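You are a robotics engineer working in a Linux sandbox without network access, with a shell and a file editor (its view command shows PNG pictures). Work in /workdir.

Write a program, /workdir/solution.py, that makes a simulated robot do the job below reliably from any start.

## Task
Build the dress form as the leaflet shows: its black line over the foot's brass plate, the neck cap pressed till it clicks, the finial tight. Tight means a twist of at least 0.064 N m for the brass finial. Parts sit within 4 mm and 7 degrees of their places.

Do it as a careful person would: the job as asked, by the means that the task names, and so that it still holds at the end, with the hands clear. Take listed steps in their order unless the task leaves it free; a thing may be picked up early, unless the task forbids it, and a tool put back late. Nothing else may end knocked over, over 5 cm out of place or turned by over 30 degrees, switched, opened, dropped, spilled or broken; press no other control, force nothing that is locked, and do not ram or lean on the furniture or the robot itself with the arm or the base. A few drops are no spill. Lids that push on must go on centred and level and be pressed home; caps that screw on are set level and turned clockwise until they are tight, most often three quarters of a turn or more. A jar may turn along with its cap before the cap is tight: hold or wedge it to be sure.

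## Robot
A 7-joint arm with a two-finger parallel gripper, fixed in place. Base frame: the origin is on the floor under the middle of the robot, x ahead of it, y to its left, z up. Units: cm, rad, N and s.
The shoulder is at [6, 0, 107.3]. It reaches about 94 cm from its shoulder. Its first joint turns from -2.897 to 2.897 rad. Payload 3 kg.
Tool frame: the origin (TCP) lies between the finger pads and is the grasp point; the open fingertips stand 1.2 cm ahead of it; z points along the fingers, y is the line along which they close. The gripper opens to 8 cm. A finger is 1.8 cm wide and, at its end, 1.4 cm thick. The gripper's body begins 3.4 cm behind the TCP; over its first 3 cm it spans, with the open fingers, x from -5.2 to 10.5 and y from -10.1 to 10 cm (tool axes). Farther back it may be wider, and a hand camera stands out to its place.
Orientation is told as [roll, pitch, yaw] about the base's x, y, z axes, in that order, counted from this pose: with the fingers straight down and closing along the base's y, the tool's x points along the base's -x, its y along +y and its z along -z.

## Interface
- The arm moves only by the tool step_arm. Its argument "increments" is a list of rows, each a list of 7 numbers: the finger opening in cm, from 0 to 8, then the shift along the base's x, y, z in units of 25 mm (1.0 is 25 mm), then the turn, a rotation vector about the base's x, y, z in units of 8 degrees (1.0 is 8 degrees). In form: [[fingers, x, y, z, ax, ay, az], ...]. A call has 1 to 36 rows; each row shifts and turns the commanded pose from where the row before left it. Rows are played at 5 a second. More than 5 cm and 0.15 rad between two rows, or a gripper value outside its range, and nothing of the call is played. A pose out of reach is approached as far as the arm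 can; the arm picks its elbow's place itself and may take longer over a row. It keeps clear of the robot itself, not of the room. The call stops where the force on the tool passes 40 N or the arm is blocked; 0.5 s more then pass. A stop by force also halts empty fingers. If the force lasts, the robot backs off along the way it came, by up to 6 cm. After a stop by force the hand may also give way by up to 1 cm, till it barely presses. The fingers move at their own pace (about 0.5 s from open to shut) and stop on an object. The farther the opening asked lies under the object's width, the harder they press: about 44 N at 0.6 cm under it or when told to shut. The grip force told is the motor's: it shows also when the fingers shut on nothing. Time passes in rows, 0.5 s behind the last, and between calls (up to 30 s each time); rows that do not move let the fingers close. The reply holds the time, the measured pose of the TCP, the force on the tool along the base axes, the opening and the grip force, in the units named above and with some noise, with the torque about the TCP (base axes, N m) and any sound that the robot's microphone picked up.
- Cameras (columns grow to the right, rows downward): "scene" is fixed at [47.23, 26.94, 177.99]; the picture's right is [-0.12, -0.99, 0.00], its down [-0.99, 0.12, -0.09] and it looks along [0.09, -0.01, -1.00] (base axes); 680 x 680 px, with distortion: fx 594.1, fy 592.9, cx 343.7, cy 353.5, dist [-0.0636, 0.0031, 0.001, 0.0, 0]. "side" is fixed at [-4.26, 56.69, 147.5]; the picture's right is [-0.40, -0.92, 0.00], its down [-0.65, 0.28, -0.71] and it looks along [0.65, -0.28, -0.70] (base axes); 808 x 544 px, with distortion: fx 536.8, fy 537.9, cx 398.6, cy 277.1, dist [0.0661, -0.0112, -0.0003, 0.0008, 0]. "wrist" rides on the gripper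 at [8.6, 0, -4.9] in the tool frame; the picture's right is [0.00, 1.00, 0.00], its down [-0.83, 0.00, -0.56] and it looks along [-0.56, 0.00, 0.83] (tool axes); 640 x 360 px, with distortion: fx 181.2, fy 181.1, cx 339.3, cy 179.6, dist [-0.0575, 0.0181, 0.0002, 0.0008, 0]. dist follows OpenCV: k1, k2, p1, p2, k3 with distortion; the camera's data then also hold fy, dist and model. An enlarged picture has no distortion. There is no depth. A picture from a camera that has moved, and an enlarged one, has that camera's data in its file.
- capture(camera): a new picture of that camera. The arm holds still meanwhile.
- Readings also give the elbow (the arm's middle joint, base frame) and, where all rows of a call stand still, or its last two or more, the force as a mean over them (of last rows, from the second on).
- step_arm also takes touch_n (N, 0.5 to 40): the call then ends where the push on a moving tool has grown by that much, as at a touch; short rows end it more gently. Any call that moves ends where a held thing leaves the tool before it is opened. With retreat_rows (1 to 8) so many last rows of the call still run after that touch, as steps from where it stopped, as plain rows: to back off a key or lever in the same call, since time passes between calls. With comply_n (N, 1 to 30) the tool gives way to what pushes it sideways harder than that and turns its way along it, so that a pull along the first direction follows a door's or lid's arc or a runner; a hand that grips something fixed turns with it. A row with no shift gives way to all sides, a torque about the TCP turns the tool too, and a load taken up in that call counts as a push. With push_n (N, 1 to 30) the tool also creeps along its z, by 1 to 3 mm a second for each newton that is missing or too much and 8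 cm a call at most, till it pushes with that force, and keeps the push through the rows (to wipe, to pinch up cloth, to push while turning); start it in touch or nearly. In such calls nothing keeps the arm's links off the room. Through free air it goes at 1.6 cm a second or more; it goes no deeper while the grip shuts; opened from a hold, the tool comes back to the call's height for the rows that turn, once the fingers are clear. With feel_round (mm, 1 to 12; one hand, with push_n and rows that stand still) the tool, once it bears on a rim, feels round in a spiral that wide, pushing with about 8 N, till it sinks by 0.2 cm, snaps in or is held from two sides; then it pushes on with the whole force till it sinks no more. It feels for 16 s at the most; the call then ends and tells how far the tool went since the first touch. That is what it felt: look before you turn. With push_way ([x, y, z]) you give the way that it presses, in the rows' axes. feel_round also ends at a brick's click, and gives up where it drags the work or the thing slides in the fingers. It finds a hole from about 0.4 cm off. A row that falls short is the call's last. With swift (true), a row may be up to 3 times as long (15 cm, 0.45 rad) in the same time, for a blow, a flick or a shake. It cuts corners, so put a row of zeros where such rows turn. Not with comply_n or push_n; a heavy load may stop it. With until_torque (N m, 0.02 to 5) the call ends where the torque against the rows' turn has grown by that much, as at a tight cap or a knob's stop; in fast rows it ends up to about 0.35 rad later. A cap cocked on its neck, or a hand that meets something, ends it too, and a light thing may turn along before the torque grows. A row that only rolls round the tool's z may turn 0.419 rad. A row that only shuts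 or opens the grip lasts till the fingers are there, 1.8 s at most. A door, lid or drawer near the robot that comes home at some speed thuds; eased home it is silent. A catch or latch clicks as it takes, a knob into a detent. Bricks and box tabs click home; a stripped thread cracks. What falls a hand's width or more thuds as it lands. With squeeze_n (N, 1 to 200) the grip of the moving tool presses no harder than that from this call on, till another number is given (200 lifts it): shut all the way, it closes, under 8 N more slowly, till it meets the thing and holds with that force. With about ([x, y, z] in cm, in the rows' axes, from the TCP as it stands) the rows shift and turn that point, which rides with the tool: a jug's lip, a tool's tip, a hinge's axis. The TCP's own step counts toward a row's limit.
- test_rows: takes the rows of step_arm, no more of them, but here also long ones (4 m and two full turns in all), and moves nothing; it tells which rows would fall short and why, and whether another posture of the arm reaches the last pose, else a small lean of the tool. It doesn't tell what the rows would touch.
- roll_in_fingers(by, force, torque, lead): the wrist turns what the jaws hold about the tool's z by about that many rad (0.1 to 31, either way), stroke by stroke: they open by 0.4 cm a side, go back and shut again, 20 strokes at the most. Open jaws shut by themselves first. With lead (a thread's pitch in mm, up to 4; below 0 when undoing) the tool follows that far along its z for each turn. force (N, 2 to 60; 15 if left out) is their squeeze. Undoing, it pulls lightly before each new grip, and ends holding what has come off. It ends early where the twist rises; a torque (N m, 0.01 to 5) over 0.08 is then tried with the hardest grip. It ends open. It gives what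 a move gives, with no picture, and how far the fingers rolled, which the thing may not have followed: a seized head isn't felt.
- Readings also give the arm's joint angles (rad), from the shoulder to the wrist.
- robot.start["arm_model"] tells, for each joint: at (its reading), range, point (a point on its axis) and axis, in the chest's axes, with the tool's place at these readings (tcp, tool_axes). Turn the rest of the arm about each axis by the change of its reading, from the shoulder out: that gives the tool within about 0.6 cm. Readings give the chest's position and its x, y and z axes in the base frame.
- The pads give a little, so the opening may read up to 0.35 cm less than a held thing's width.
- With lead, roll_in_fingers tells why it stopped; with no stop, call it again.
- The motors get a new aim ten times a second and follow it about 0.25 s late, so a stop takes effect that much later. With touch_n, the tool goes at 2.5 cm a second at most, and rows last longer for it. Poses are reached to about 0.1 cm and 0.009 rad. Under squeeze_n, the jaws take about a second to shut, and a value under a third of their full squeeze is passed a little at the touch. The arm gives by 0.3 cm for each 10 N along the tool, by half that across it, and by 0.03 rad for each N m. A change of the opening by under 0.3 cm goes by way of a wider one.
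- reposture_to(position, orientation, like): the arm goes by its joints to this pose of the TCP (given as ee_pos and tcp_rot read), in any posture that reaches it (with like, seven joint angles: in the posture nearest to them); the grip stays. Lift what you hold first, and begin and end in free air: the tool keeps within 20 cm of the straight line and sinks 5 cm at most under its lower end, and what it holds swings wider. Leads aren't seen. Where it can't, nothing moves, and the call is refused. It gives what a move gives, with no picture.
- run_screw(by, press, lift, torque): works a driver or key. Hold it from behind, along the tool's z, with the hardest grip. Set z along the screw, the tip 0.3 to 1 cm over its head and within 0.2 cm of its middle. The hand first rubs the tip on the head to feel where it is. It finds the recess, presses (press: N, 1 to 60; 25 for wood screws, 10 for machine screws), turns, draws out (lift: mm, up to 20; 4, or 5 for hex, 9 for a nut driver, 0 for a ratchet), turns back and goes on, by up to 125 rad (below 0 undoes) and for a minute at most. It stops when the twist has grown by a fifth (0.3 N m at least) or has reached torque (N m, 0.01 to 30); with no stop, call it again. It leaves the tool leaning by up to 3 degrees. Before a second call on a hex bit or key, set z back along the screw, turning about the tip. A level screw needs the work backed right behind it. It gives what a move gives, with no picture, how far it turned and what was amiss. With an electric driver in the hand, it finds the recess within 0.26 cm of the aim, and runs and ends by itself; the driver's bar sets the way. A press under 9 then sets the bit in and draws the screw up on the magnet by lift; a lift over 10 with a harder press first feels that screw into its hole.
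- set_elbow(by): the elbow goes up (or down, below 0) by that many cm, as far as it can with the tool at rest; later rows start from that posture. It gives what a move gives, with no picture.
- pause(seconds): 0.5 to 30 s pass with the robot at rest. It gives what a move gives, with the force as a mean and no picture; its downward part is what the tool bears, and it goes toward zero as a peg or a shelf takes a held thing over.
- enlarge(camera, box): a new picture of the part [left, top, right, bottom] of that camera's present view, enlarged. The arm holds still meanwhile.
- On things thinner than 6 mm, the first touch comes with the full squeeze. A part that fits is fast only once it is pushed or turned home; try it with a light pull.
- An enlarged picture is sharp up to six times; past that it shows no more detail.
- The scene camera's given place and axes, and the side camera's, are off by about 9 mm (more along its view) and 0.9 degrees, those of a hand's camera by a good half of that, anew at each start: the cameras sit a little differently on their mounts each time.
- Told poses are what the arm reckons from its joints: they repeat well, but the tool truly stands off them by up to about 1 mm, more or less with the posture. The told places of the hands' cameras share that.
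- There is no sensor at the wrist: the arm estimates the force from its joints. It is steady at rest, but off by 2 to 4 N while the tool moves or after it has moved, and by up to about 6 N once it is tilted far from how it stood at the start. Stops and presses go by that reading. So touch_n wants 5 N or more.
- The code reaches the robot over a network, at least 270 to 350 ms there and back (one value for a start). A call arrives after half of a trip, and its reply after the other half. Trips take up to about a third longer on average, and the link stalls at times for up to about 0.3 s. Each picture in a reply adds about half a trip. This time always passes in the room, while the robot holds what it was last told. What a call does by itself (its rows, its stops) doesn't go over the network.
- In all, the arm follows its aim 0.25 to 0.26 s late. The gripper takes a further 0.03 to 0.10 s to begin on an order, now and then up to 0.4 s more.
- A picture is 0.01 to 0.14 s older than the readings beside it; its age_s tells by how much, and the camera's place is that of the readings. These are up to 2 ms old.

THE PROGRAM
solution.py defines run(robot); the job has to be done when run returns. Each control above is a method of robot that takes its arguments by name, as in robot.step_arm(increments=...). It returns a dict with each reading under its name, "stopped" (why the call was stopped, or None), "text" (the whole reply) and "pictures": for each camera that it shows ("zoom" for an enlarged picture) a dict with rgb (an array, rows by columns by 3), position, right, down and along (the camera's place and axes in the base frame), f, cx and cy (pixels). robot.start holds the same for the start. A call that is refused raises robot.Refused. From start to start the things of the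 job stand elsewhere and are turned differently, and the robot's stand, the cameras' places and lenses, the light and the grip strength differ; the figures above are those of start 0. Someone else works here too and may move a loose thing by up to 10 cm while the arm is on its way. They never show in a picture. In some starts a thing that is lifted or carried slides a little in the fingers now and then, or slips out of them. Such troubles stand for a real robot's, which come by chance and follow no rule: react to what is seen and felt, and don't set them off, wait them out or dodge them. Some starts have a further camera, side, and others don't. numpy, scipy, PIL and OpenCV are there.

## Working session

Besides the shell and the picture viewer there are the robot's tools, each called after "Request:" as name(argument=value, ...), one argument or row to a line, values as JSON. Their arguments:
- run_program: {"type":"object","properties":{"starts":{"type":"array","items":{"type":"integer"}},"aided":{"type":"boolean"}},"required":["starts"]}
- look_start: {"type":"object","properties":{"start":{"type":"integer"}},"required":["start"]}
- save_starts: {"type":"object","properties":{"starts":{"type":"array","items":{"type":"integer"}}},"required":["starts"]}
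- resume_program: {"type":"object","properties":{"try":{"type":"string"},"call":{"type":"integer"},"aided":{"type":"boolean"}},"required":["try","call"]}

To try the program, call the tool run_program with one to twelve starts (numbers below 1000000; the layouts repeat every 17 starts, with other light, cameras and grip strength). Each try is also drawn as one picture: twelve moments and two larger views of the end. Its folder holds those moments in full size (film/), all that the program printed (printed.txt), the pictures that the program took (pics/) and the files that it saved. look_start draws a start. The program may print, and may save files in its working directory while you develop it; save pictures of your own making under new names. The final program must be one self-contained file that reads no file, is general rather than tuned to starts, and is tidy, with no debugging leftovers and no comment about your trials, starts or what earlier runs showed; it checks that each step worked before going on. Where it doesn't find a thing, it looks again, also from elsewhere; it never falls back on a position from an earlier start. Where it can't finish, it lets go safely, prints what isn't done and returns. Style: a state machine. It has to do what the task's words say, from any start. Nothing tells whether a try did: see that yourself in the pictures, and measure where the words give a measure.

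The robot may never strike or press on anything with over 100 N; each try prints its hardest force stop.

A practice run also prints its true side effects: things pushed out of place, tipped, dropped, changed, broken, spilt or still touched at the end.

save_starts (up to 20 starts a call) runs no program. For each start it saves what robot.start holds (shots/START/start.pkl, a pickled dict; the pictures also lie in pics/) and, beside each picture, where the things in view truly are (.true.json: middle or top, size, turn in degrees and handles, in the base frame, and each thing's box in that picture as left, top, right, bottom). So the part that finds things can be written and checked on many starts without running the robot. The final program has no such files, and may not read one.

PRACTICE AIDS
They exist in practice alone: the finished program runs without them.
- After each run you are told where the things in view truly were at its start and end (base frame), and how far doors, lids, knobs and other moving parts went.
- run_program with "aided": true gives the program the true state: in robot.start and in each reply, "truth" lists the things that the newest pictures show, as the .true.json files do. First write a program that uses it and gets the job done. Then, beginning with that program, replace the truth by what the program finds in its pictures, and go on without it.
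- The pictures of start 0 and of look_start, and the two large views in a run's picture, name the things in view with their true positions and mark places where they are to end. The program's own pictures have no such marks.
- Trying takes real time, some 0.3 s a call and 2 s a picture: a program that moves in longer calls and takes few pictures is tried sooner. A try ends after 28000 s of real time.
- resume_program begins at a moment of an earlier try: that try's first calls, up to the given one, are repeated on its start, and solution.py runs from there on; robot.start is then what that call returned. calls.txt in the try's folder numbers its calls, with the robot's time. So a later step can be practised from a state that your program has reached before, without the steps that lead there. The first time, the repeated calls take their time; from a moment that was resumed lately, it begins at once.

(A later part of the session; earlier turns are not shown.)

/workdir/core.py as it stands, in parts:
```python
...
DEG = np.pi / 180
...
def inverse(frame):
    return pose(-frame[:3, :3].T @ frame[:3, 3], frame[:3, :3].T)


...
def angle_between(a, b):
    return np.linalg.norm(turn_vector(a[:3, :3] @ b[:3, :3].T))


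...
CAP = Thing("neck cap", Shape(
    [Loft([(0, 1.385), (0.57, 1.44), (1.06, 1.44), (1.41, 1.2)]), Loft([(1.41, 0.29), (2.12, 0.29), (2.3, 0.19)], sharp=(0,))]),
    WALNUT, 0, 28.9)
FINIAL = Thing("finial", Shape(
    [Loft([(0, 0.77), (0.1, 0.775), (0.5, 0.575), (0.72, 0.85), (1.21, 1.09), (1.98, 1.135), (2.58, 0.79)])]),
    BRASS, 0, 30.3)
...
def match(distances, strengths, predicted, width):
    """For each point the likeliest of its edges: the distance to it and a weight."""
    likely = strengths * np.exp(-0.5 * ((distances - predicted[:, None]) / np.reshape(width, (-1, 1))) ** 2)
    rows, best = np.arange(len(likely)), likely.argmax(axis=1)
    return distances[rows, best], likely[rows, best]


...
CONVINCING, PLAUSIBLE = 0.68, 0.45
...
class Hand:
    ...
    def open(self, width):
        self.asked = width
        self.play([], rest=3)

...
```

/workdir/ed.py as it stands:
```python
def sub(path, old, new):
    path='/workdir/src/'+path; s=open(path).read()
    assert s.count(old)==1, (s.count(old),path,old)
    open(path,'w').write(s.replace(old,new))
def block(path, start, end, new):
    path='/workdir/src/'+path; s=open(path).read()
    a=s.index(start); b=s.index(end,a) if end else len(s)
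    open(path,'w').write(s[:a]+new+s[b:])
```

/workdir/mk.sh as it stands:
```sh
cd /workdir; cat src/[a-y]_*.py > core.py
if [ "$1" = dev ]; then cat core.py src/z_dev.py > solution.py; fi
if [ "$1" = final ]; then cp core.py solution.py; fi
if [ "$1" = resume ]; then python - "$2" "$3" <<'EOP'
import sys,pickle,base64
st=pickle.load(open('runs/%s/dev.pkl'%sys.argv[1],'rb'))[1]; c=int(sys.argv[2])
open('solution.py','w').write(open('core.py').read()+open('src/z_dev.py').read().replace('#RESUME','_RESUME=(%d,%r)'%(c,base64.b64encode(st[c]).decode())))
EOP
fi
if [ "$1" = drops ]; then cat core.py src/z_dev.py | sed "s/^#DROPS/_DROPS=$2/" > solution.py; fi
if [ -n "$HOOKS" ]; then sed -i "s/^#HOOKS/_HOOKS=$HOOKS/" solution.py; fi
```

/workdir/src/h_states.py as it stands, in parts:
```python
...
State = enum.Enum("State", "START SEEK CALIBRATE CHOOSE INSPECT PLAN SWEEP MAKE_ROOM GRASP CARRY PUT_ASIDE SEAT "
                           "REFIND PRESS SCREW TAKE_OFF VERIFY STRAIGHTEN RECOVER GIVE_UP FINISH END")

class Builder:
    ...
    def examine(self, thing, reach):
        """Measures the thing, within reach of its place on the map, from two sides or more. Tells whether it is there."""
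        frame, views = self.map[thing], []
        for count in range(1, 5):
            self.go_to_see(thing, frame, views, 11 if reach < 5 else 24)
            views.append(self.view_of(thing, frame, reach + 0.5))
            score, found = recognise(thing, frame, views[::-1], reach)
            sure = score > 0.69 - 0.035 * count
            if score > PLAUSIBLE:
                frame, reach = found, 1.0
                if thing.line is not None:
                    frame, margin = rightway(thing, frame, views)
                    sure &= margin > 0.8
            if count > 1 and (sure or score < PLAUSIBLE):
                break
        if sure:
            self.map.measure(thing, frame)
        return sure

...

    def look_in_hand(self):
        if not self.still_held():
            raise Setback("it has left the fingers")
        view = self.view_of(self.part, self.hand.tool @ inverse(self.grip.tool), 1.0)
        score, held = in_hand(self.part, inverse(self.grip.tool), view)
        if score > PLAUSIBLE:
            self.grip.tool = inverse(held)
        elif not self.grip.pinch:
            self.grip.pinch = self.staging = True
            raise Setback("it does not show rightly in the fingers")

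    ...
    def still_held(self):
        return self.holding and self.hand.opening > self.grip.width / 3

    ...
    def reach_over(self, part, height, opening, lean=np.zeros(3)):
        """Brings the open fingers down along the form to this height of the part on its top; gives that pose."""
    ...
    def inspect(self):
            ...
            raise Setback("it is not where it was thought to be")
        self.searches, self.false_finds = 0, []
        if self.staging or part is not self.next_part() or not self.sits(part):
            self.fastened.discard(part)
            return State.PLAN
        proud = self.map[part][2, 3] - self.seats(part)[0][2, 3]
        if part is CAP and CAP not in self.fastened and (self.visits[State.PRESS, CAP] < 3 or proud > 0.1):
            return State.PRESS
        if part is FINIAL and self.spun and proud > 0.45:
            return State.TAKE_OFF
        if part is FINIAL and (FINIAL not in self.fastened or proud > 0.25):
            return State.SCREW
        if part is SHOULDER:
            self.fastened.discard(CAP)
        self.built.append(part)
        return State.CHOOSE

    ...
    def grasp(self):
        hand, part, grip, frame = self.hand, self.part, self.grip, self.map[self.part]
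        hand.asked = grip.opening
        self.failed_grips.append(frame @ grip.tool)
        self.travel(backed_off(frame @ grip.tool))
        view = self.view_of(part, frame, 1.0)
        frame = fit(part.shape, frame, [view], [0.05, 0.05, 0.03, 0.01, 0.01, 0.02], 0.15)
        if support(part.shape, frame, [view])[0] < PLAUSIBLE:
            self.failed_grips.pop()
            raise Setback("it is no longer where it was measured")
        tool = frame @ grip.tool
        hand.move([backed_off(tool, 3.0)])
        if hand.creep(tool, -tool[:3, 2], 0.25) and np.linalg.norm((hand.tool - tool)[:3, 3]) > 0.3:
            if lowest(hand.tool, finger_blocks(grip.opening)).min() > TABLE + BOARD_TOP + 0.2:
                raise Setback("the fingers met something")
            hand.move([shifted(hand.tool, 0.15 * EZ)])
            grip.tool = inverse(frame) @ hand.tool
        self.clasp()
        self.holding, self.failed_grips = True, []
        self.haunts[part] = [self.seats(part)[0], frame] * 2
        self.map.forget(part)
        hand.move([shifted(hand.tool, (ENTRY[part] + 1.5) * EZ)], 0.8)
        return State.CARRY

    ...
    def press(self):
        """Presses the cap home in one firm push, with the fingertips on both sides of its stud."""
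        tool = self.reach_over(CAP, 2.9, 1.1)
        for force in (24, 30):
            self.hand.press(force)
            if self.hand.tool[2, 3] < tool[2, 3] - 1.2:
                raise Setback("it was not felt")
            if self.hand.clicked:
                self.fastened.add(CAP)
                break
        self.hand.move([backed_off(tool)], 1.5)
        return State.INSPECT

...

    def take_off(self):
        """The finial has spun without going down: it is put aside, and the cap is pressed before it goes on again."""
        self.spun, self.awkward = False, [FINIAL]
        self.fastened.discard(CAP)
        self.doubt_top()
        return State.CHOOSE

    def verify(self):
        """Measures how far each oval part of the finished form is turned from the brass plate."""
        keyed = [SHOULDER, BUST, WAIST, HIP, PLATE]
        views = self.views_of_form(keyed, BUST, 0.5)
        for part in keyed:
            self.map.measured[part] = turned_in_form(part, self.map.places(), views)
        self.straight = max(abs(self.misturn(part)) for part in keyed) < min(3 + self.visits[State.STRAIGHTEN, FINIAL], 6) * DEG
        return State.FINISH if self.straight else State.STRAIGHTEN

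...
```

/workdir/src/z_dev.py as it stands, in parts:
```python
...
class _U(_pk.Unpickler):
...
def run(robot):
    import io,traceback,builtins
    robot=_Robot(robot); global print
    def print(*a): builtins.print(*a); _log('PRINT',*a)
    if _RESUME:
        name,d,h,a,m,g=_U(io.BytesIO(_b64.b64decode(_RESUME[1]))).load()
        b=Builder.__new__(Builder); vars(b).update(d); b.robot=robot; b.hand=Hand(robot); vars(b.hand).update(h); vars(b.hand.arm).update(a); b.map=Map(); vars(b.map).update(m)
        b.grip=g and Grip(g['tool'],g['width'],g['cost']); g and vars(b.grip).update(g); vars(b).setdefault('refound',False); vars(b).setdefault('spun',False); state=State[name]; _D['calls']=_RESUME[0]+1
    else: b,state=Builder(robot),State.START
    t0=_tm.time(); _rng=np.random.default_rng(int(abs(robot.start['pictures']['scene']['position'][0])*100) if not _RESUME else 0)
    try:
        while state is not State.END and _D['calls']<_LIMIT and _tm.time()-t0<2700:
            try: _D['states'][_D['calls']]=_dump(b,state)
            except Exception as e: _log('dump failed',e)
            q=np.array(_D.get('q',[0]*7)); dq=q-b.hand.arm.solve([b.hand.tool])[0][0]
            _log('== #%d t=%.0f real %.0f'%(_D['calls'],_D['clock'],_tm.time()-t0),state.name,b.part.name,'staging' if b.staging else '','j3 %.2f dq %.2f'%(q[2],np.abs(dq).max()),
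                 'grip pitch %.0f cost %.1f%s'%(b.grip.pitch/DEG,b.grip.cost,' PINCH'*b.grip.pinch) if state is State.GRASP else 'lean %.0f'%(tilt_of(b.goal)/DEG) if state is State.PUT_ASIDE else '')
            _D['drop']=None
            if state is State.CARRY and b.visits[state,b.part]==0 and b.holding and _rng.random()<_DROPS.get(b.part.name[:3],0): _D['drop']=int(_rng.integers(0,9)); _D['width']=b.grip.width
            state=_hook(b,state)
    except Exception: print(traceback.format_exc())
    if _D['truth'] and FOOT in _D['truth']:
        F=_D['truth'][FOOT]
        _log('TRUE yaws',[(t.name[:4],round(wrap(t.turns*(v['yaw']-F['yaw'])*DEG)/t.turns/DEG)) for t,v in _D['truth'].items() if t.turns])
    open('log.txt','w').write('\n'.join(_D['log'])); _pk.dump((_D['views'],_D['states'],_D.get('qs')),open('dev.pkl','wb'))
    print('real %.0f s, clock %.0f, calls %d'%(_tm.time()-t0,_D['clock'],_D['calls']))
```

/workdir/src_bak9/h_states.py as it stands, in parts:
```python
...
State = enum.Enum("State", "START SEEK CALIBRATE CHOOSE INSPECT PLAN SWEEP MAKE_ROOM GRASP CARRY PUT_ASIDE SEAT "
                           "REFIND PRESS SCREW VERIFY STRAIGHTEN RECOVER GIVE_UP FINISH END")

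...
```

```bash
cd /workdir && grep -n "^== #\(4[0-9][0-9]\|5[0-9][0-9]\) " runs/041_start607/log.txt | head -40; sed -n '/^== #5[12][0-9] /,/^== #55[0-9] /p' runs/041_start607/log.txt | cut -c1-250 | head -60
```

```text
268:== #403 t=796 real 853 SEAT shoulder section  j3 0.00 dq 0.00 
273:== #413 t=813 real 876 INSPECT shoulder section  j3 -0.01 dq 0.01 
278:== #418 t=822 real 885 CHOOSE shoulder section  j3 0.06 dq 0.06 
279:== #418 t=822 real 885 INSPECT neck cap  j3 0.06 dq 0.06 
282:== #424 t=839 real 903 PLAN neck cap  j3 -0.15 dq 0.19 
283:== #424 t=839 real 907 GRASP neck cap staging j3 -0.15 dq 0.19 grip pitch 126 cost 6.1
288:== #434 t=863 real 923 CARRY neck cap staging j3 -0.03 dq 0.02 
290:== #438 t=876 real 941 PUT_ASIDE neck cap staging j3 -0.19 dq 0.16 lean 54
294:== #443 t=885 real 952 CHOOSE neck cap staging j3 -0.22 dq 0.17 
295:== #443 t=885 real 952 INSPECT neck cap  j3 -0.22 dq 0.17 
298:== #448 t=896 real 964 PLAN neck cap  j3 -0.05 dq 0.06 
299:== #448 t=896 real 971 GRASP neck cap staging j3 -0.05 dq 0.06 grip pitch 120 cost 6.0
304:== #455 t=919 real 988 CARRY neck cap staging j3 0.04 dq 0.03 
306:== #464 t=933 real 1009 PUT_ASIDE neck cap staging j3 0.02 dq 0.06 lean 48
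310:== #469 t=942 real 1020 CHOOSE neck cap staging j3 -0.02 dq 0.03 
311:== #469 t=942 real 1020 INSPECT neck cap  j3 -0.02 dq 0.03 
314:== #475 t=955 real 1031 PLAN neck cap  j3 -0.02 dq 0.03 
315:== #475 t=955 real 1032 GRASP neck cap  j3 -0.02 dq 0.03 grip pitch 0 cost 0.0
320:== #484 t=974 real 1048 CARRY neck cap  j3 -0.08 dq 0.10 
322:== #488 t=982 real 1060 SEAT neck cap  j3 -0.08 dq 0.08 
328:== #498 t=1000 real 1084 INSPECT neck cap  j3 -0.07 dq 0.07 
331:== #502 t=1006 real 1089 PRESS neck cap  j3 0.04 dq 0.04 
333:== #510 t=1023 real 1103 INSPECT neck cap  j3 0.10 dq 0.10 
336:== #515 t=1030 real 1110 CHOOSE neck cap  j3 0.03 dq 0.03 
337:== #515 t=1030 real 1110 INSPECT finial  j3 0.03 dq 0.03 
340:== #523 t=1044 real 1122 PLAN finial  j3 0.10 dq 0.09 
341:== #523 t=1044 real 1122 GRASP finial  j3 0.10 dq 0.09 grip pitch 0 cost 0.0
346:== #530 t=1060 real 1135 CARRY finial  j3 0.06 dq 0.07 
348:== #532 t=1066 real 1144 SEAT finial  j3 0.17 dq 0.17 
355:== #543 t=1082 real 1169 INSPECT finial  j3 0.13 dq 0.13 
360:== #563 t=1114 real 1197 RECOVER finial  j3 -0.08 dq 0.10 
361:== #564 t=1116 real 1199 CHOOSE finial  j3 -0.08 dq 0.10 
362:== #564 t=1116 real 1199 SEEK finial  j3 -0.08 dq 0.10 
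364:== #580 t=1131 real 1228 INSPECT finial  j3 -0.09 dq 0.12 
368:== #599 t=1174 real 1266 RECOVER finial  j3 0.10 dq 0.09 
== #510 t=1023 real 1103 INSPECT neck cap  j3 0.10 dq 0.10 
   recognise neck cap 0.89 [0.89] moved [ 0.02  0.03 -0.  ] err [ 0.01  0.08 -0.07] yaw 0.0 tilt 1.3/0 cpu 0.1
   recognise neck cap 0.90 [0.91 0.9 ] moved [-0.01 -0.02  0.04] err [ 0.01  0.05 -0.03] yaw 0.0 tilt 1.0/0 cpu 0.2
== #515 t=1030 real 1110 CHOOSE neck cap  j3 0.03 dq 0.03 
== #515 t=1030 real 1110 INSPECT finial  j3 0.03 dq 0.03 
   recognise finial 0.87 [0.87] moved [ 0.03  0.02 -0.04] err [-0.01  0.03 -0.1 ] yaw 0.0 tilt 1.0/0 cpu 0.1
   recognise finial 0.87 [0.9  0.84] moved [-0.03 -0.02  0.03] err [-0.05  0.02 -0.07] yaw 0.0 tilt 0.7/0 cpu 0.2
== #523 t=1044 real 1122 PLAN finial  j3 0.10 dq 0.09 
== #523 t=1044 real 1122 GRASP finial  j3 0.10 dq 0.09 grip pitch 0 cost 0.0
   fit grasp finial [0.89] moved [0.01 0.   0.02] 0.0 err [-0.04  0.02 -0.05] yaw 0.0 tilt 0.5/0
     #528 step_arm {'touch_n': 6} [50.32, 12.95, 75.76] F [-0.4, -1.8, 0.4] open 4.45 
   creep from [0.06 0.06 3.03] to [-0.02  0.03  0.02] turn [ 0.17 -0.02  0.42]
     #529 step_arm {'squeeze_n': 40} [50.31, 12.95, 75.75] F [-0.3, -1.7, 0.7] open 2.17 
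== #530 t=1060 real 1135 CARRY finial  j3 0.06 dq 0.07 
   in_hand 0.89 shift [-0.01 -0.02  0.03] turn [ 0.33  0.14 -0.  ] err [-0.   -0.02 -0.14] yaw 0.0 tilt 0.3/0
== #532 t=1066 real 1144 SEAT finial  j3 0.17 dq 0.17 
   in_hand 0.56 shift [ 0.19 -0.02 -0.03] turn [ -0.06 -35.02  -0.38] err [-0.24 -0.07  0.17] yaw 0.0 tilt 34.9/15
   fit seat neck cap [0.87] moved [0.02 0.04 0.02] 0.0 err [ 0.02  0.09 -0.  ] yaw 0.0 tilt 1.1/0
     #540 step_arm {'touch_n': 6} [58.77, 29.54, 106.66] F [-0.5, 0.9, 3.5] open 2.32 stopped in row 8: the force on the tool changed by as much as was asked; the commanded pose now lies on the row's line, as far along as the tool got
   creep from [ 0.03 -0.01  1.1 ] to [0.07 0.01 0.63] turn [-0.13  0.07 -0.32]
     #542 step_arm {} [58.47, 29.59, 106.56] F [-0.1, 0.7, 1.8] open 4.48 heard: thud, thud
     #543 step_arm {} [60.66, 30.99, 110.25] F [-0.5, -0.8, 1.6] open 4.48 heard: thud, thud, thud, thud
== #543 t=1082 real 1169 INSPECT finial  j3 0.13 dq 0.13 
   recognise finial 0.60 [0.6] moved [-1.84 -1.21  0.29] err [ 42.01  89.32 105.2 ] yaw 0.0 tilt 13.5/180 cpu 0.1
   recognise finial 0.16 [0.17 0.15] moved [ 2.73 -0.23  0.46] err [ 44.27  89.47 105.48] yaw 0.0 tilt 33.8/180 cpu 0.2
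   find_form 0.71 err [ 0.    0.03 -0.26] yaw 0.0 tilt 0.3/0
PRINT finial, inspect: it is not where it was thought to be
== #563 t=1114 real 1197 RECOVER finial  j3 -0.08 dq 0.10 
== #564 t=1116 real 1199 CHOOSE finial  j3 -0.08 dq 0.10 
== #564 t=1116 real 1199 SEEK finial  j3 -0.08 dq 0.10 
   located finial
== #580 t=1131 real 1228 INSPECT finial  j3 -0.09 dq 0.12 
   recognise finial 0.32 [0.32] moved [ 2.65 -3.39  2.51] err [38.94 71.54 76.29] yaw 0.0 tilt 28.8/180 cpu 2.0
   recognise finial 0.14 [0.12 0.16] moved [ 3.06 -2.27  2.6 ] err [38.9  72.41 76.43] yaw 0.0 tilt 25.6/180 cpu 3.2
PRINT finial, inspect: it is not where it was thought to be
== #599 t=1174 real 1266 RECOVER finial  j3 0.10 dq 0.09 
== #601 t=1181 real 1270 CHOOSE finial  j3 0.06 dq 0.06 
== #601 t=1181 real 1270 SEEK finial  j3 0.06 dq 0.06 
   located finial
== #609 t=1186 real 1282 INSPECT finial  j3 0.20 dq 0.20 
   recognise finial 0.32 [0.32] moved [-1.34 -2.83 -0.09] err [ 42.97  87.48 104.18] yaw 0.0 tilt 14.3/180 cpu 0.1
   recognise finial 0.34 [0.55 0.12] moved [-1.3   1.34  0.4 ] err [ 42.75  92.22 104.67] yaw 0.0 tilt 15.9/180 cpu 0.2
   find_form 0.73 err [-0.    0.05 -0.23] yaw 0.0 tilt 0.3/0
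PRINT finial, inspect: it is not where it was thought to be
== #624 t=1215 real 1307 RECOVER finial  j3 -0.08 dq 0.10 
== #625 t=1217 real 1308 CHOOSE finial  j3 -0.08 dq 0.10 
== #625 t=1217 real 1308 SEEK finial  j3 -0.08 dq 0.10 
   located finial
== #639 t=1228 real 1333 INSPECT finial  j3 -0.13 dq 0.18 
   recognise finial 0.34 [0.34] moved [ 2.5  -3.51  2.54] err [38.69 71.38 76.35] yaw 0.0 tilt 26.9/180 cpu 2.0
   recognise finial 0.13 [0.09 0.16] moved [ 1.79 -1.58  2.6 ] err [38.05 72.7  76.55] yaw 0.0 tilt 1.5/180 cpu 2.7
PRINT finial, inspect: it is not where it was thought to be
== #653 t=1264 real 1359 RECOVER finial  j3 0.12 dq 0.12 
== #655 t=1270 real 1363 CHOOSE finial  j3 0.09 dq 0.09 
== #655 t=1270 real 1363 SEEK finial  j3 0.09 dq 0.09 
   located finial
== #662 t=1274 real 1374 INSPECT finial  j3 0.18 dq 0.18 
   recognise finial 0.37 [0.37] moved [0.41 1.39 0.42] err [ 45.26  92.54 104.5 ] yaw 0.0 tilt 35.4/180 cpu 0.1
   recognise finial 0.31 [0.53 0.08] moved [-0.87  1.63  0.35] err [ 43.16  92.47 104.62] yaw 0.0 tilt 15.4/180 cpu 0.2
   find_form 0.77 err [ 0.01  0.04 -0.22] yaw 0.0 tilt 0.3/0
```

```bash
cd /workdir && python - <<'E'
import glob,re,collections,numpy as np
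rows=collections.defaultdict(list)
for f in sorted(glob.glob('runs/0[234]*/log.txt')):
    if int(f[5:8])<29: continue
    part=state=None; L=open(f).read().split('\n'); o=None
    for i,l in enumerate(L):
        m=re.match(r'== #(\d+) t=\S+ real \S+ (\w+) ([a-z ]+?) (staging)? ?j3',l)
        if m: call,state,part,stag=m.groups(); first=True
        m=re.search(r"squeeze_n.* open (\S+)",l)
        if m and state=='GRASP': o=float(m[1])
        m=re.search(r"touch_n.* open (\S+)",l)
        if m and state in('SEAT','PUT_ASIDE') and o is not None and first:
            rows[part].append((round(float(m[1])-o,2),o,f[5:17],call,state)); first=False
for p,r in rows.items():
    s=np.array([x[0] for x in r]); print(p,len(r),np.percentile(s,[0,2,5,25,50,95,100]).round(2))
    for x in r:
        if abs(x[0])>0.07: print('    ',*x)
E
cat rep.py; cat vw.py
```

```text
finial 103 [-0.03 -0.02  0.    0.    0.    0.01  0.15]
     0.15 2.17 041_start607 532 SEAT
pin cushion 84 [-0.21 -0.1  -0.08  0.    0.    0.    0.  ]
     -0.12 5.62 029_start317 61 SEAT
     -0.08 5.51 031_start408 60 SEAT
     -0.09 5.61 031_start410 86 SEAT
     -0.21 5.67 032_start420 53 SEAT
     -0.09 5.68 035_start516 124 SEAT
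post 87 [-0.06 -0.04 -0.03  0.    0.    0.    0.  ]
oval plate 87 [-0.07 -0.04 -0.03  0.    0.    0.    0.01]
hip section 87 [-0.02 -0.01  0.    0.    0.    0.    0.02]
waist section 87 [-0.06 -0.03 -0.02  0.    0.    0.    0.  ]
bust section 89 [-0.04 -0.03 -0.02  0.    0.    0.    0.02]
shoulder section 91 [-0.17 -0.09 -0.03  0.    0.    0.    0.  ]
     -0.17 2.73 036_start531 258 SEAT
     -0.17 2.73 036_start531 271 SEAT
neck cap 111 [-0.06 -0.04 -0.02  0.    0.    0.    0.04]
from solution import *
import solution as S, pickle, io, types
def restore(run,call):
    V,st,qs=_load(run)
    name,d,h,a,m,g=S._U(io.BytesIO(st[call])).load()
    b=Builder.__new__(Builder); vars(b).update(d); b.hand=Hand.__new__(Hand); vars(b.hand).update(h); b.hand.arm=Arm.__new__(Arm); vars(b.hand.arm).update(a); b.map=Map(); vars(b.map).update(m)
    b.grip=g and Grip(g['tool'],g['width'],g['cost']); g and vars(b.grip).update(g); vars(b).setdefault('refound',False); vars(b).setdefault('spun',False); return b,name,qs
import functools
@functools.lru_cache(2)
def _load(run): return pickle.load(open('runs/%s/dev.pkl'%run,'rb'))
from rep import *
import sys
def view_of(v):
    rgb=cv2.imdecode(v['jpg'],1)[:,:,::-1]
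    w=View(dict(rgb=np.ascontiguousarray(rgb),f=v['f'],cx=v['centre'][0],cy=v['centre'][1]),v['camera'],v['tool'])
    w.covers=[(S._ALL[c[0]].shape if isinstance(c[0],int) else Shape([Block(*b) for b in c]),f) for c,f in v['covers']]
    return w
if __name__=='__main__':
    V=pickle.load(open('runs/%s/dev.pkl'%sys.argv[1],'rb'))[0]; a,z=int(sys.argv[2]),int(sys.argv[3]); ims=[]
    for v in V:
        if a<=v['call']<=z:
            w=view_of(v); im=cv2.imdecode(v['jpg'],1); t=S._ALL[v['thing']]
            for p in w.outline(t.shape,v['frame'])[1]: cv2.circle(im,tuple(int(x) for x in p),1,(0,255,0),-1)
            s=min(480/im.shape[1],320/im.shape[0]); im=cv2.resize(im,None,fx=s,fy=s); c=np.zeros((320,480,3),np.uint8); c[:im.shape[0],:im.shape[1]]=im
            cv2.putText(c,'%d %s %s'%(v['call'],v['tag'],t.name),(4,14),0,0.5,(0,0,255),1); ims.append(c)
    ims=ims[:9]; ims+=[0*ims[0]]*(-len(ims)%3)
    cv2.imwrite('v/vw.png',np.vstack([np.hstack(ims[i:i+3]) for i in range(0,len(ims),3)]))
```

```bash
cd /workdir && grep -n "class Grip" -A22 src/f_plan.py; grep -n "def set_downs" -A32 src/f_plan.py; grep -n "\.width" src/[a-h]*.py; cat hooks.txt; cat ed.py
```

```text
235:class Grip:
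236-    """A tool pose in a part's frame, the part's width between the pads there, a cost, and the room left round the part.
237-
238-    In a pinch the part may turn in ways that are not foreseen.
239-    """
240-
241-    def __init__(self, tool, width, cost, room=2.2, pinch=False):
242-        self.tool, self.width, self.cost, self.pinch = tool, width, cost, pinch
243-        self.opening = min(width + room, 8.0)
244-
245-    @property
246-    def pitch(self):
247-        return np.arctan2(self.tool[2, 0], -self.tool[2, 2])
248-
249-
250-def rise_needed(tool, width, ground):
251-    """How far the tool has to go up for the hand to clear the ground."""
252-    return max(ground + 0.12 - lowest(tool, finger_blocks(width)[::2]).min(),
253-               min(ground, TABLE + BOARD_TOP) + 0.25 - lowest(tool, GRIPPER_BODY).min(), 0)
254-
255-
256-def grips_of(part, frame, askew=False):
257-    """Ways to grip the part at its holds as it stands or lies, from above or aslant. Askew, a tenon is pinched by its corners."""
291:def set_downs(part, grip, spots):
292-    """Poses in which to let the part go on these spots, with their costs.
293-
294-    Where the grip is too slant to set it upright, it should lean little and fall little, or lie with its top to the robot.
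295-    """
296-    goals = []
297-    for lean in np.arange(0, abs(grip.pitch) + 15 * DEG if abs(grip.pitch) > 20 * DEG else 1e-3, 6 * DEG):
298-        rot = tool_rot(0, grip.pitch - np.sign(grip.pitch) * lean) @ grip.tool[:3, :3].T
299-        tool, tilt = part.resting(rot, (0, 0), 0) @ grip.tool, tilt_of(rot)
300-        fall = max(0.1 - lowest(tool, finger_blocks(grip.opening)).min(), 0.4 - lowest(tool, GRIPPER_BODY).min(), 0)
301-        if fall < 4.5 and tool[2, 2] < 0 and (part is not POST or not 3 * DEG < tilt < 80 * DEG):
302-            for spot, yaw in itertools.product(spots, range(0, 360, 30)):
303-                goal = part.resting(turn(yaw * DEG * EZ) @ rot, spot, spot[2] + fall)
304-                away = 2 + goal[:3, 2] @ heading(azimuth_of(spot))
305-                goals.append((tilt / (8 * DEG) + 0.7 * fall + away * (tilt > 60 * DEG), goal))
306-    return goals
307-
308-
309-def best_release(room, grip, goals, bound=np.inf):
310-    """The cheapest of these goals for a part in this grip, if it costs less than the bound: the cost and the pose."""
311-    tools = [goal @ grip.tool for _, goal in goals]
312-    drawbacks = np.array([cost + 0.1 * abs(wrist_turn(tool)) for (cost, _), tool in zip(goals, tools)])
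313-    order, best = np.argsort(drawbacks), (np.inf, None)
314-    for chunk in (order[first:first + 24] for first in range(0, len(goals), 24)):
315-        if drawbacks[chunk[0]] >= min(best[0], bound):
316-            break
317-        costs = drawbacks[chunk] + room.strain([tools[i] for i in chunk], grip.opening,
318-                                               lambda tool: (backed_off(tool), arrival(tool), cleared(arrival(tool))))
319-        best = min(best, (costs.min(), goals[chunk[costs.argmin()]][1]), key=lambda item: item[0])
320-    return best
321-
322-
323-def best_grip(room, part, frame, goals_for, failed=(), ways=grips_of):
src/b_solids.py:120:        self.width = (self.high - self.low)[:2].min()
src/c_parts.py:141:        self.widths, self.floor, self.swing, self.cost = widths, floor, swing, cost
src/e_find.py:127:        width = thing.shape.width * self.PER_CM * self.COARSE
src/e_find.py:141:            spot = self.view.ground(pixel, TABLE + thing.shape.width / 2)
src/f_plan.py:242:        self.tool, self.width, self.cost, self.pinch = tool, width, cost, pinch
src/f_plan.py:260:        square = len(hold.widths) > 1
src/f_plan.py:264:            width = np.abs(heading(yaw * DEG))[1::-1] @ hold.widths if square else hold.widths[0]
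src/h_states.py:254:        return self.holding and self.hand.opening > self.grip.width / 3
src/h_states.py:265:        frame, widths = self.map[part], HOLDS[part][0].widths
src/h_states.py:276:        give = self.grip.width / 2 if self.grip.pinch else 1.0 if self.part is CUSHION else 0.5
src/h_states.py:277:        if not -give < self.hand.opening - self.grip.width < 0.3:
src/h_states.py:570:        self.reach_over(top, HOLDS[top][0].floor + 1.5, HOLDS[top][0].widths[-1] + 2.2, lean)
{"37.5_13.5": "nopress", "68.3_44.0": "nopress", "-0.8_19.2": "miss", "37.3_40.0": "miss", "41.6_-8.0": "rebuild", "37.1_10.0": "rebuild"}def sub(path, old, new):
    path='/workdir/src/'+path; s=open(path).read()
    assert s.count(old)==1, (s.count(old),path,old)
    open(path,'w').write(s.replace(old,new))
def block(path, start, end, new):
    path='/workdir/src/'+path; s=open(path).read()
    a=s.index(start); b=s.index(end,a) if end else len(s)
    open(path,'w').write(s[:a]+new+s[b:])
```

```bash
cd /workdir && for s in 700 707; do echo $s; grep -c . runs/041_start$s/log.txt; grep "PRINT\|PINCH\|SWEEP\|MAKE_ROOM\|TRUE" runs/041_start$s/log.txt | head; done; sed -n '/^== #3[789][0-9] /,/^== #42[0-9] /p' runs/041_start604/log.txt | cut -c1-220 | head -60
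```

```text
700
299
PRINT pin cushion, grasp: it is no longer where it was measured
PRINT pin cushion, inspect: it is not where it was thought to be
PRINT The dress form is built.
TRUE yaws [('foot', 0), ('post', 1), ('oval', 1), ('hip ', 0), ('wais', 2), ('bust', 2), ('shou', 2)]
707
255
PRINT The dress form is built.
TRUE yaws [('foot', 0), ('post', 1), ('oval', 2), ('hip ', 3), ('wais', 2), ('bust', 2), ('shou', 1)]
== #373 t=697 real 768 SCREW finial  j3 0.15 dq 0.16 
     #379 roll_in_fingers {'by': 8, 'force': 15, 'torque': 0.1, 'lead': 1.0} [50.93, 26.61, 106.78] F [0.3, -1.2, -1.1] open 3.5 fingers rolled: 7.994 | strokes: 4
     #381 roll_in_fingers {'by': 8, 'force': 15, 'torque': 0.1, 'lead': 1.0} [50.78, 26.6, 106.73] F [0.1, 0.2, -0.3] open 3.5 fingers rolled: 7.994 | strokes: 4
     #383 roll_in_fingers {'by': 8, 'force': 15, 'torque': 0.1, 'lead': 1.0} [50.96, 26.49, 106.75] F [0.1, 0.0, -0.4] open 3.5 fingers rolled: 7.994 | strokes: 4
     #385 roll_in_fingers {'by': 8, 'force': 15, 'torque': 0.1, 'lead': 1.0} [50.79, 26.71, 106.7] F [-0.2, -0.3, -0.6] open 3.5 fingers rolled: 7.994 | strokes: 4
     #387 roll_in_fingers {'by': 8, 'force': 15, 'torque': 0.1, 'lead': 1.0} [50.86, 26.58, 106.67] F [0.1, 1.1, -0.5] open 3.53 fingers rolled: 7.994 | strokes: 4
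     #389 roll_in_fingers {'by': 8, 'force': 15, 'torque': 0.1, 'lead': 1.0} [50.89, 26.51, 106.55] F [-0.3, 0.1, -0.8] open 3.5 fingers rolled: 7.994 | strokes: 4
     #391 roll_in_fingers {'by': 8, 'force': 15, 'torque': 0.1, 'lead': 1.0} [50.81, 26.59, 106.63] F [0.1, 0.3, -0.6] open 3.53 fingers rolled: 7.994 | strokes: 4
     #393 roll_in_fingers {'by': 8, 'force': 15, 'torque': 0.1, 'lead': 1.0} [50.81, 26.42, 106.61] F [0.0, 0.6, -0.5] open 3.53 fingers rolled: 7.994 | strokes: 4
== #396 t=971 real 1175 INSPECT finial  j3 0.23 dq 0.24 
   recognise finial 0.90 [0.9] moved [-0.02 -0.1  -0.  ] err [ 0.01 -0.09 -0.04] yaw 0.0 tilt 1.0/0 cpu 0.1
   recognise finial 0.87 [0.91 0.83] moved [ 0.02  0.02 -0.03] err [ 0.02 -0.08 -0.06] yaw 0.0 tilt 0.6/0 cpu 0.2
== #400 t=977 real 1182 TAKE_OFF finial  j3 0.05 dq 0.05 
== #400 t=977 real 1182 CHOOSE finial  j3 0.05 dq 0.05 
== #400 t=977 real 1182 INSPECT finial staging j3 0.05 dq 0.05 
   recognise finial 0.92 [0.92] moved [ 0.07 -0.03  0.08] err [ 0.09 -0.11  0.02] yaw 0.0 tilt 0.8/0 cpu 0.1
   recognise finial 0.85 [0.88 0.82] moved [-0.08  0.04 -0.06] err [ 0.01 -0.06 -0.04] yaw 0.0 tilt 0.9/0 cpu 0.2
== #404 t=984 real 1189 PLAN finial staging j3 0.12 dq 0.14 
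== #404 t=984 real 1190 GRASP finial staging j3 0.12 dq 0.14 grip pitch 0 cost 0.0
   fit grasp finial [0.88] moved [-0.03  0.03  0.02] -0.0 err [ 0.   -0.04 -0.02] yaw 0.0 tilt 0.4/0
     #410 step_arm {'touch_n': 6} [50.82, 26.62, 106.74] F [0.2, -0.2, 0.2] open 4.4 
   creep from [ 0.03 -0.03  2.96] to [ 0.01  0.04 -0.03] turn [ 0.08 -0.1   0.23]
     #411 step_arm {'squeeze_n': 40} [50.82, 26.62, 106.76] F [-0.3, -0.3, 0.6] open 2.16 
== #412 t=1001 real 1207 CARRY finial staging j3 0.13 dq 0.14 
   in_hand 0.81 shift [ 0.01 -0.   -0.01] turn [ 0.04  0.55 -0.  ] err [-0.04 -0.02 -0.09] yaw 0.0 tilt 0.7/0
== #415 t=1008 real 1217 PUT_ASIDE finial staging j3 -0.06 dq 0.06 lean 0
   in_hand 0.84 shift [ 0.    0.01 -0.  ] turn [-0.08 -0.05  0.01] err [-0.04 -0.05 -0.05] yaw 0.0 tilt 0.4/1
     #420 step_arm {'touch_n': 6} [64.4, 4.61, 77.8] F [-2.1, 0.0, 1.7] open 2.18 stopped in row 1: the force on the tool changed by as much as was asked; the commanded pose now lies on the row's line, as far along as th
   creep from [0.22 0.04 2.52] to [0.18 0.04 2.53] turn [ 0.08 -0.3  -0.23]
== #422 t=1017 real 1230 CHOOSE finial staging j3 -0.06 dq 0.06 
```

```bash
cd /workdir && python - <<'E'
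from ed import *
sub('h_states.py','REFIND PRESS SCREW TAKE_OFF VERIFY','REFIND PRESS SCREW VERIFY')
block('h_states.py','    def take_off(self):','    def verify(self):','')
sub('h_states.py','''        if part is FINIAL and self.spun and proud > 0.45:
            return State.TAKE_OFF
''','''        if part is FINIAL and self.spun and proud > 0.45:
            return State.PRESS
''')
sub('h_states.py','''        """Presses the cap home in one firm push, with the fingertips on both sides of its stud."""
        tool = self.reach_over(CAP, 2.9, 1.1)
''','''        """Presses the cap home in one firm push, with the fingertips on both sides of its stud.

        A finial spins without going down if the cap under it is not home; then the push goes through the finial.
        """
        tool = self.reach_over(CAP, 2.9, 1.1) if self.part is CAP else self.reach_over(FINIAL, 4.1, 0.0)
        self.spun = False
''')
sub('h_states.py','''    def look_in_hand(self):
        if not self.still_held():
''','''    def look_in_hand(self):
        """Measures how the part has slid. One that has wedged the fingers apart or shows poorly is to be gripped anew."""
        if not self.still_held():
''')
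sub('h_states.py','''        if score > PLAUSIBLE:
            self.grip.tool = inverse(held)
''','''        turned = angle_between(inverse(held), self.grip.tool) > 10 * DEG
        if score > (CONVINCING if turned else PLAUSIBLE) and self.hand.opening < self.grip.width + 0.1:
            self.grip.tool = inverse(held)
''')
sub('h_states.py','''        self.holding, self.failed_grips = True, []
''','''        self.holding, self.failed_grips, grip.width = True, [], hand.opening
''')
E
sed -i 's/_tm.time()-t0<2700/_tm.time()-t0<1750/' src/z_dev.py
sed -n '/def best_grip/,/^def best_sweep/p' src/f_plan.py; sed -n '/^def pinches_of/,/^def set_downs/p' src/f_plan.py
HOOKS="$(cat hooks.txt)" sh mk.sh dev && python -c "import solution" && awk 'length>130' src/[a-h]*.py
```

```text
def best_grip(room, part, frame, goals_for, failed=(), ways=grips_of):
    """The cheapest grip that takes the part from its pose to one of the goals for that grip: the cost and the grip, if any.

    Tool poses like those that have failed cost more.
    """
    grips, best = list(ways(part, frame)), (np.inf, None)
    for grip in grips:
        grip.cost += 2 * sum(angle_between(frame @ grip.tool, tool) < 0.3 for tool in failed)
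    for grip in sorted(grips, key=lambda grip: grip.cost):
        if grip.cost >= best[0]:
            break
        load = apply(inverse(grip.tool), part.shape.cloud)
        cost = grip.cost + room.strain([frame @ grip.tool], grip.opening,
                                       lambda tool: (backed_off(tool), cleared(backed_off(tool)), cleared(tool, load)))[0]
        if cost < best[0]:
            cost += best_release(room, grip, goals_for(grip), best[0] - cost)[0]
            best = min(best, (cost, grip), key=lambda item: item[0])
    return best


def sweeps_of(cloud, way):
    """Tool poses just behind a part from which the shut fingers would push it along this way, the lowest first."""
    fingers = finger_blocks(0)
    for height, pitch, yaw in itertools.product((0.2, 1.0, 2.6), (0, 24, 48, -24), range(0, 360, 30)):
        tool = pose(cloud.mean(axis=0) - 20 * way, tool_rot(yaw * DEG, pitch * DEG))
        tool = shifted(tool, (cloud[:, 2].min() + height - lowest(tool, fingers).min()) * EZ)
        for _ in range(12):
            tool = shifted(tool, (distances_to(fingers, apply(inverse(tool), cloud)).min() - 0.6) * way)
        met = apply(inverse(shifted(tool, 1.2 * way)), cloud)
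        if distances_to(fingers[::2], met).min() == 0 and distances_to(GRIPPER_BODY, met).min() > 0.2:
            yield tool


def best_sweep(room, cloud):
def pinches_of(part, frame):
    """Ways to pinch the part across its whole width, only to move it."""
    cloud = apply(frame, part.shape.cloud)
    for yaw, pitch in itertools.product(range(0, 360, 15), range(-24, 49, 12)):
        tool = pose(cloud.mean(axis=0), tool_rot(yaw * DEG, pitch * DEG))
        low, high = (extreme(apply(inverse(tool), cloud), axis=0) for extreme in (np.min, np.max))
        tool, width = tool @ pose((0, (low[1] + high[1]) / 2, min(low[2] + 3.0, 0))), high[1] - low[1]
        tool = shifted(tool, rise_needed(tool, width, cloud[:, 2].min()) * EZ)
        x, y, z = apply(inverse(tool), cloud).T
        padded = y[(np.abs(x) < 0.9) & (np.abs(z) < 1.1)]
        firmness = (padded.max(initial=0) - padded.min(initial=0)) / width
        if width < 7 and firmness > 0.85:
            yield Grip(inverse(frame) @ tool, width, abs(pitch) / 25 + 20 * (1 - firmness), 1.0, pinch=True)


def set_downs(part, grip, spots):
```

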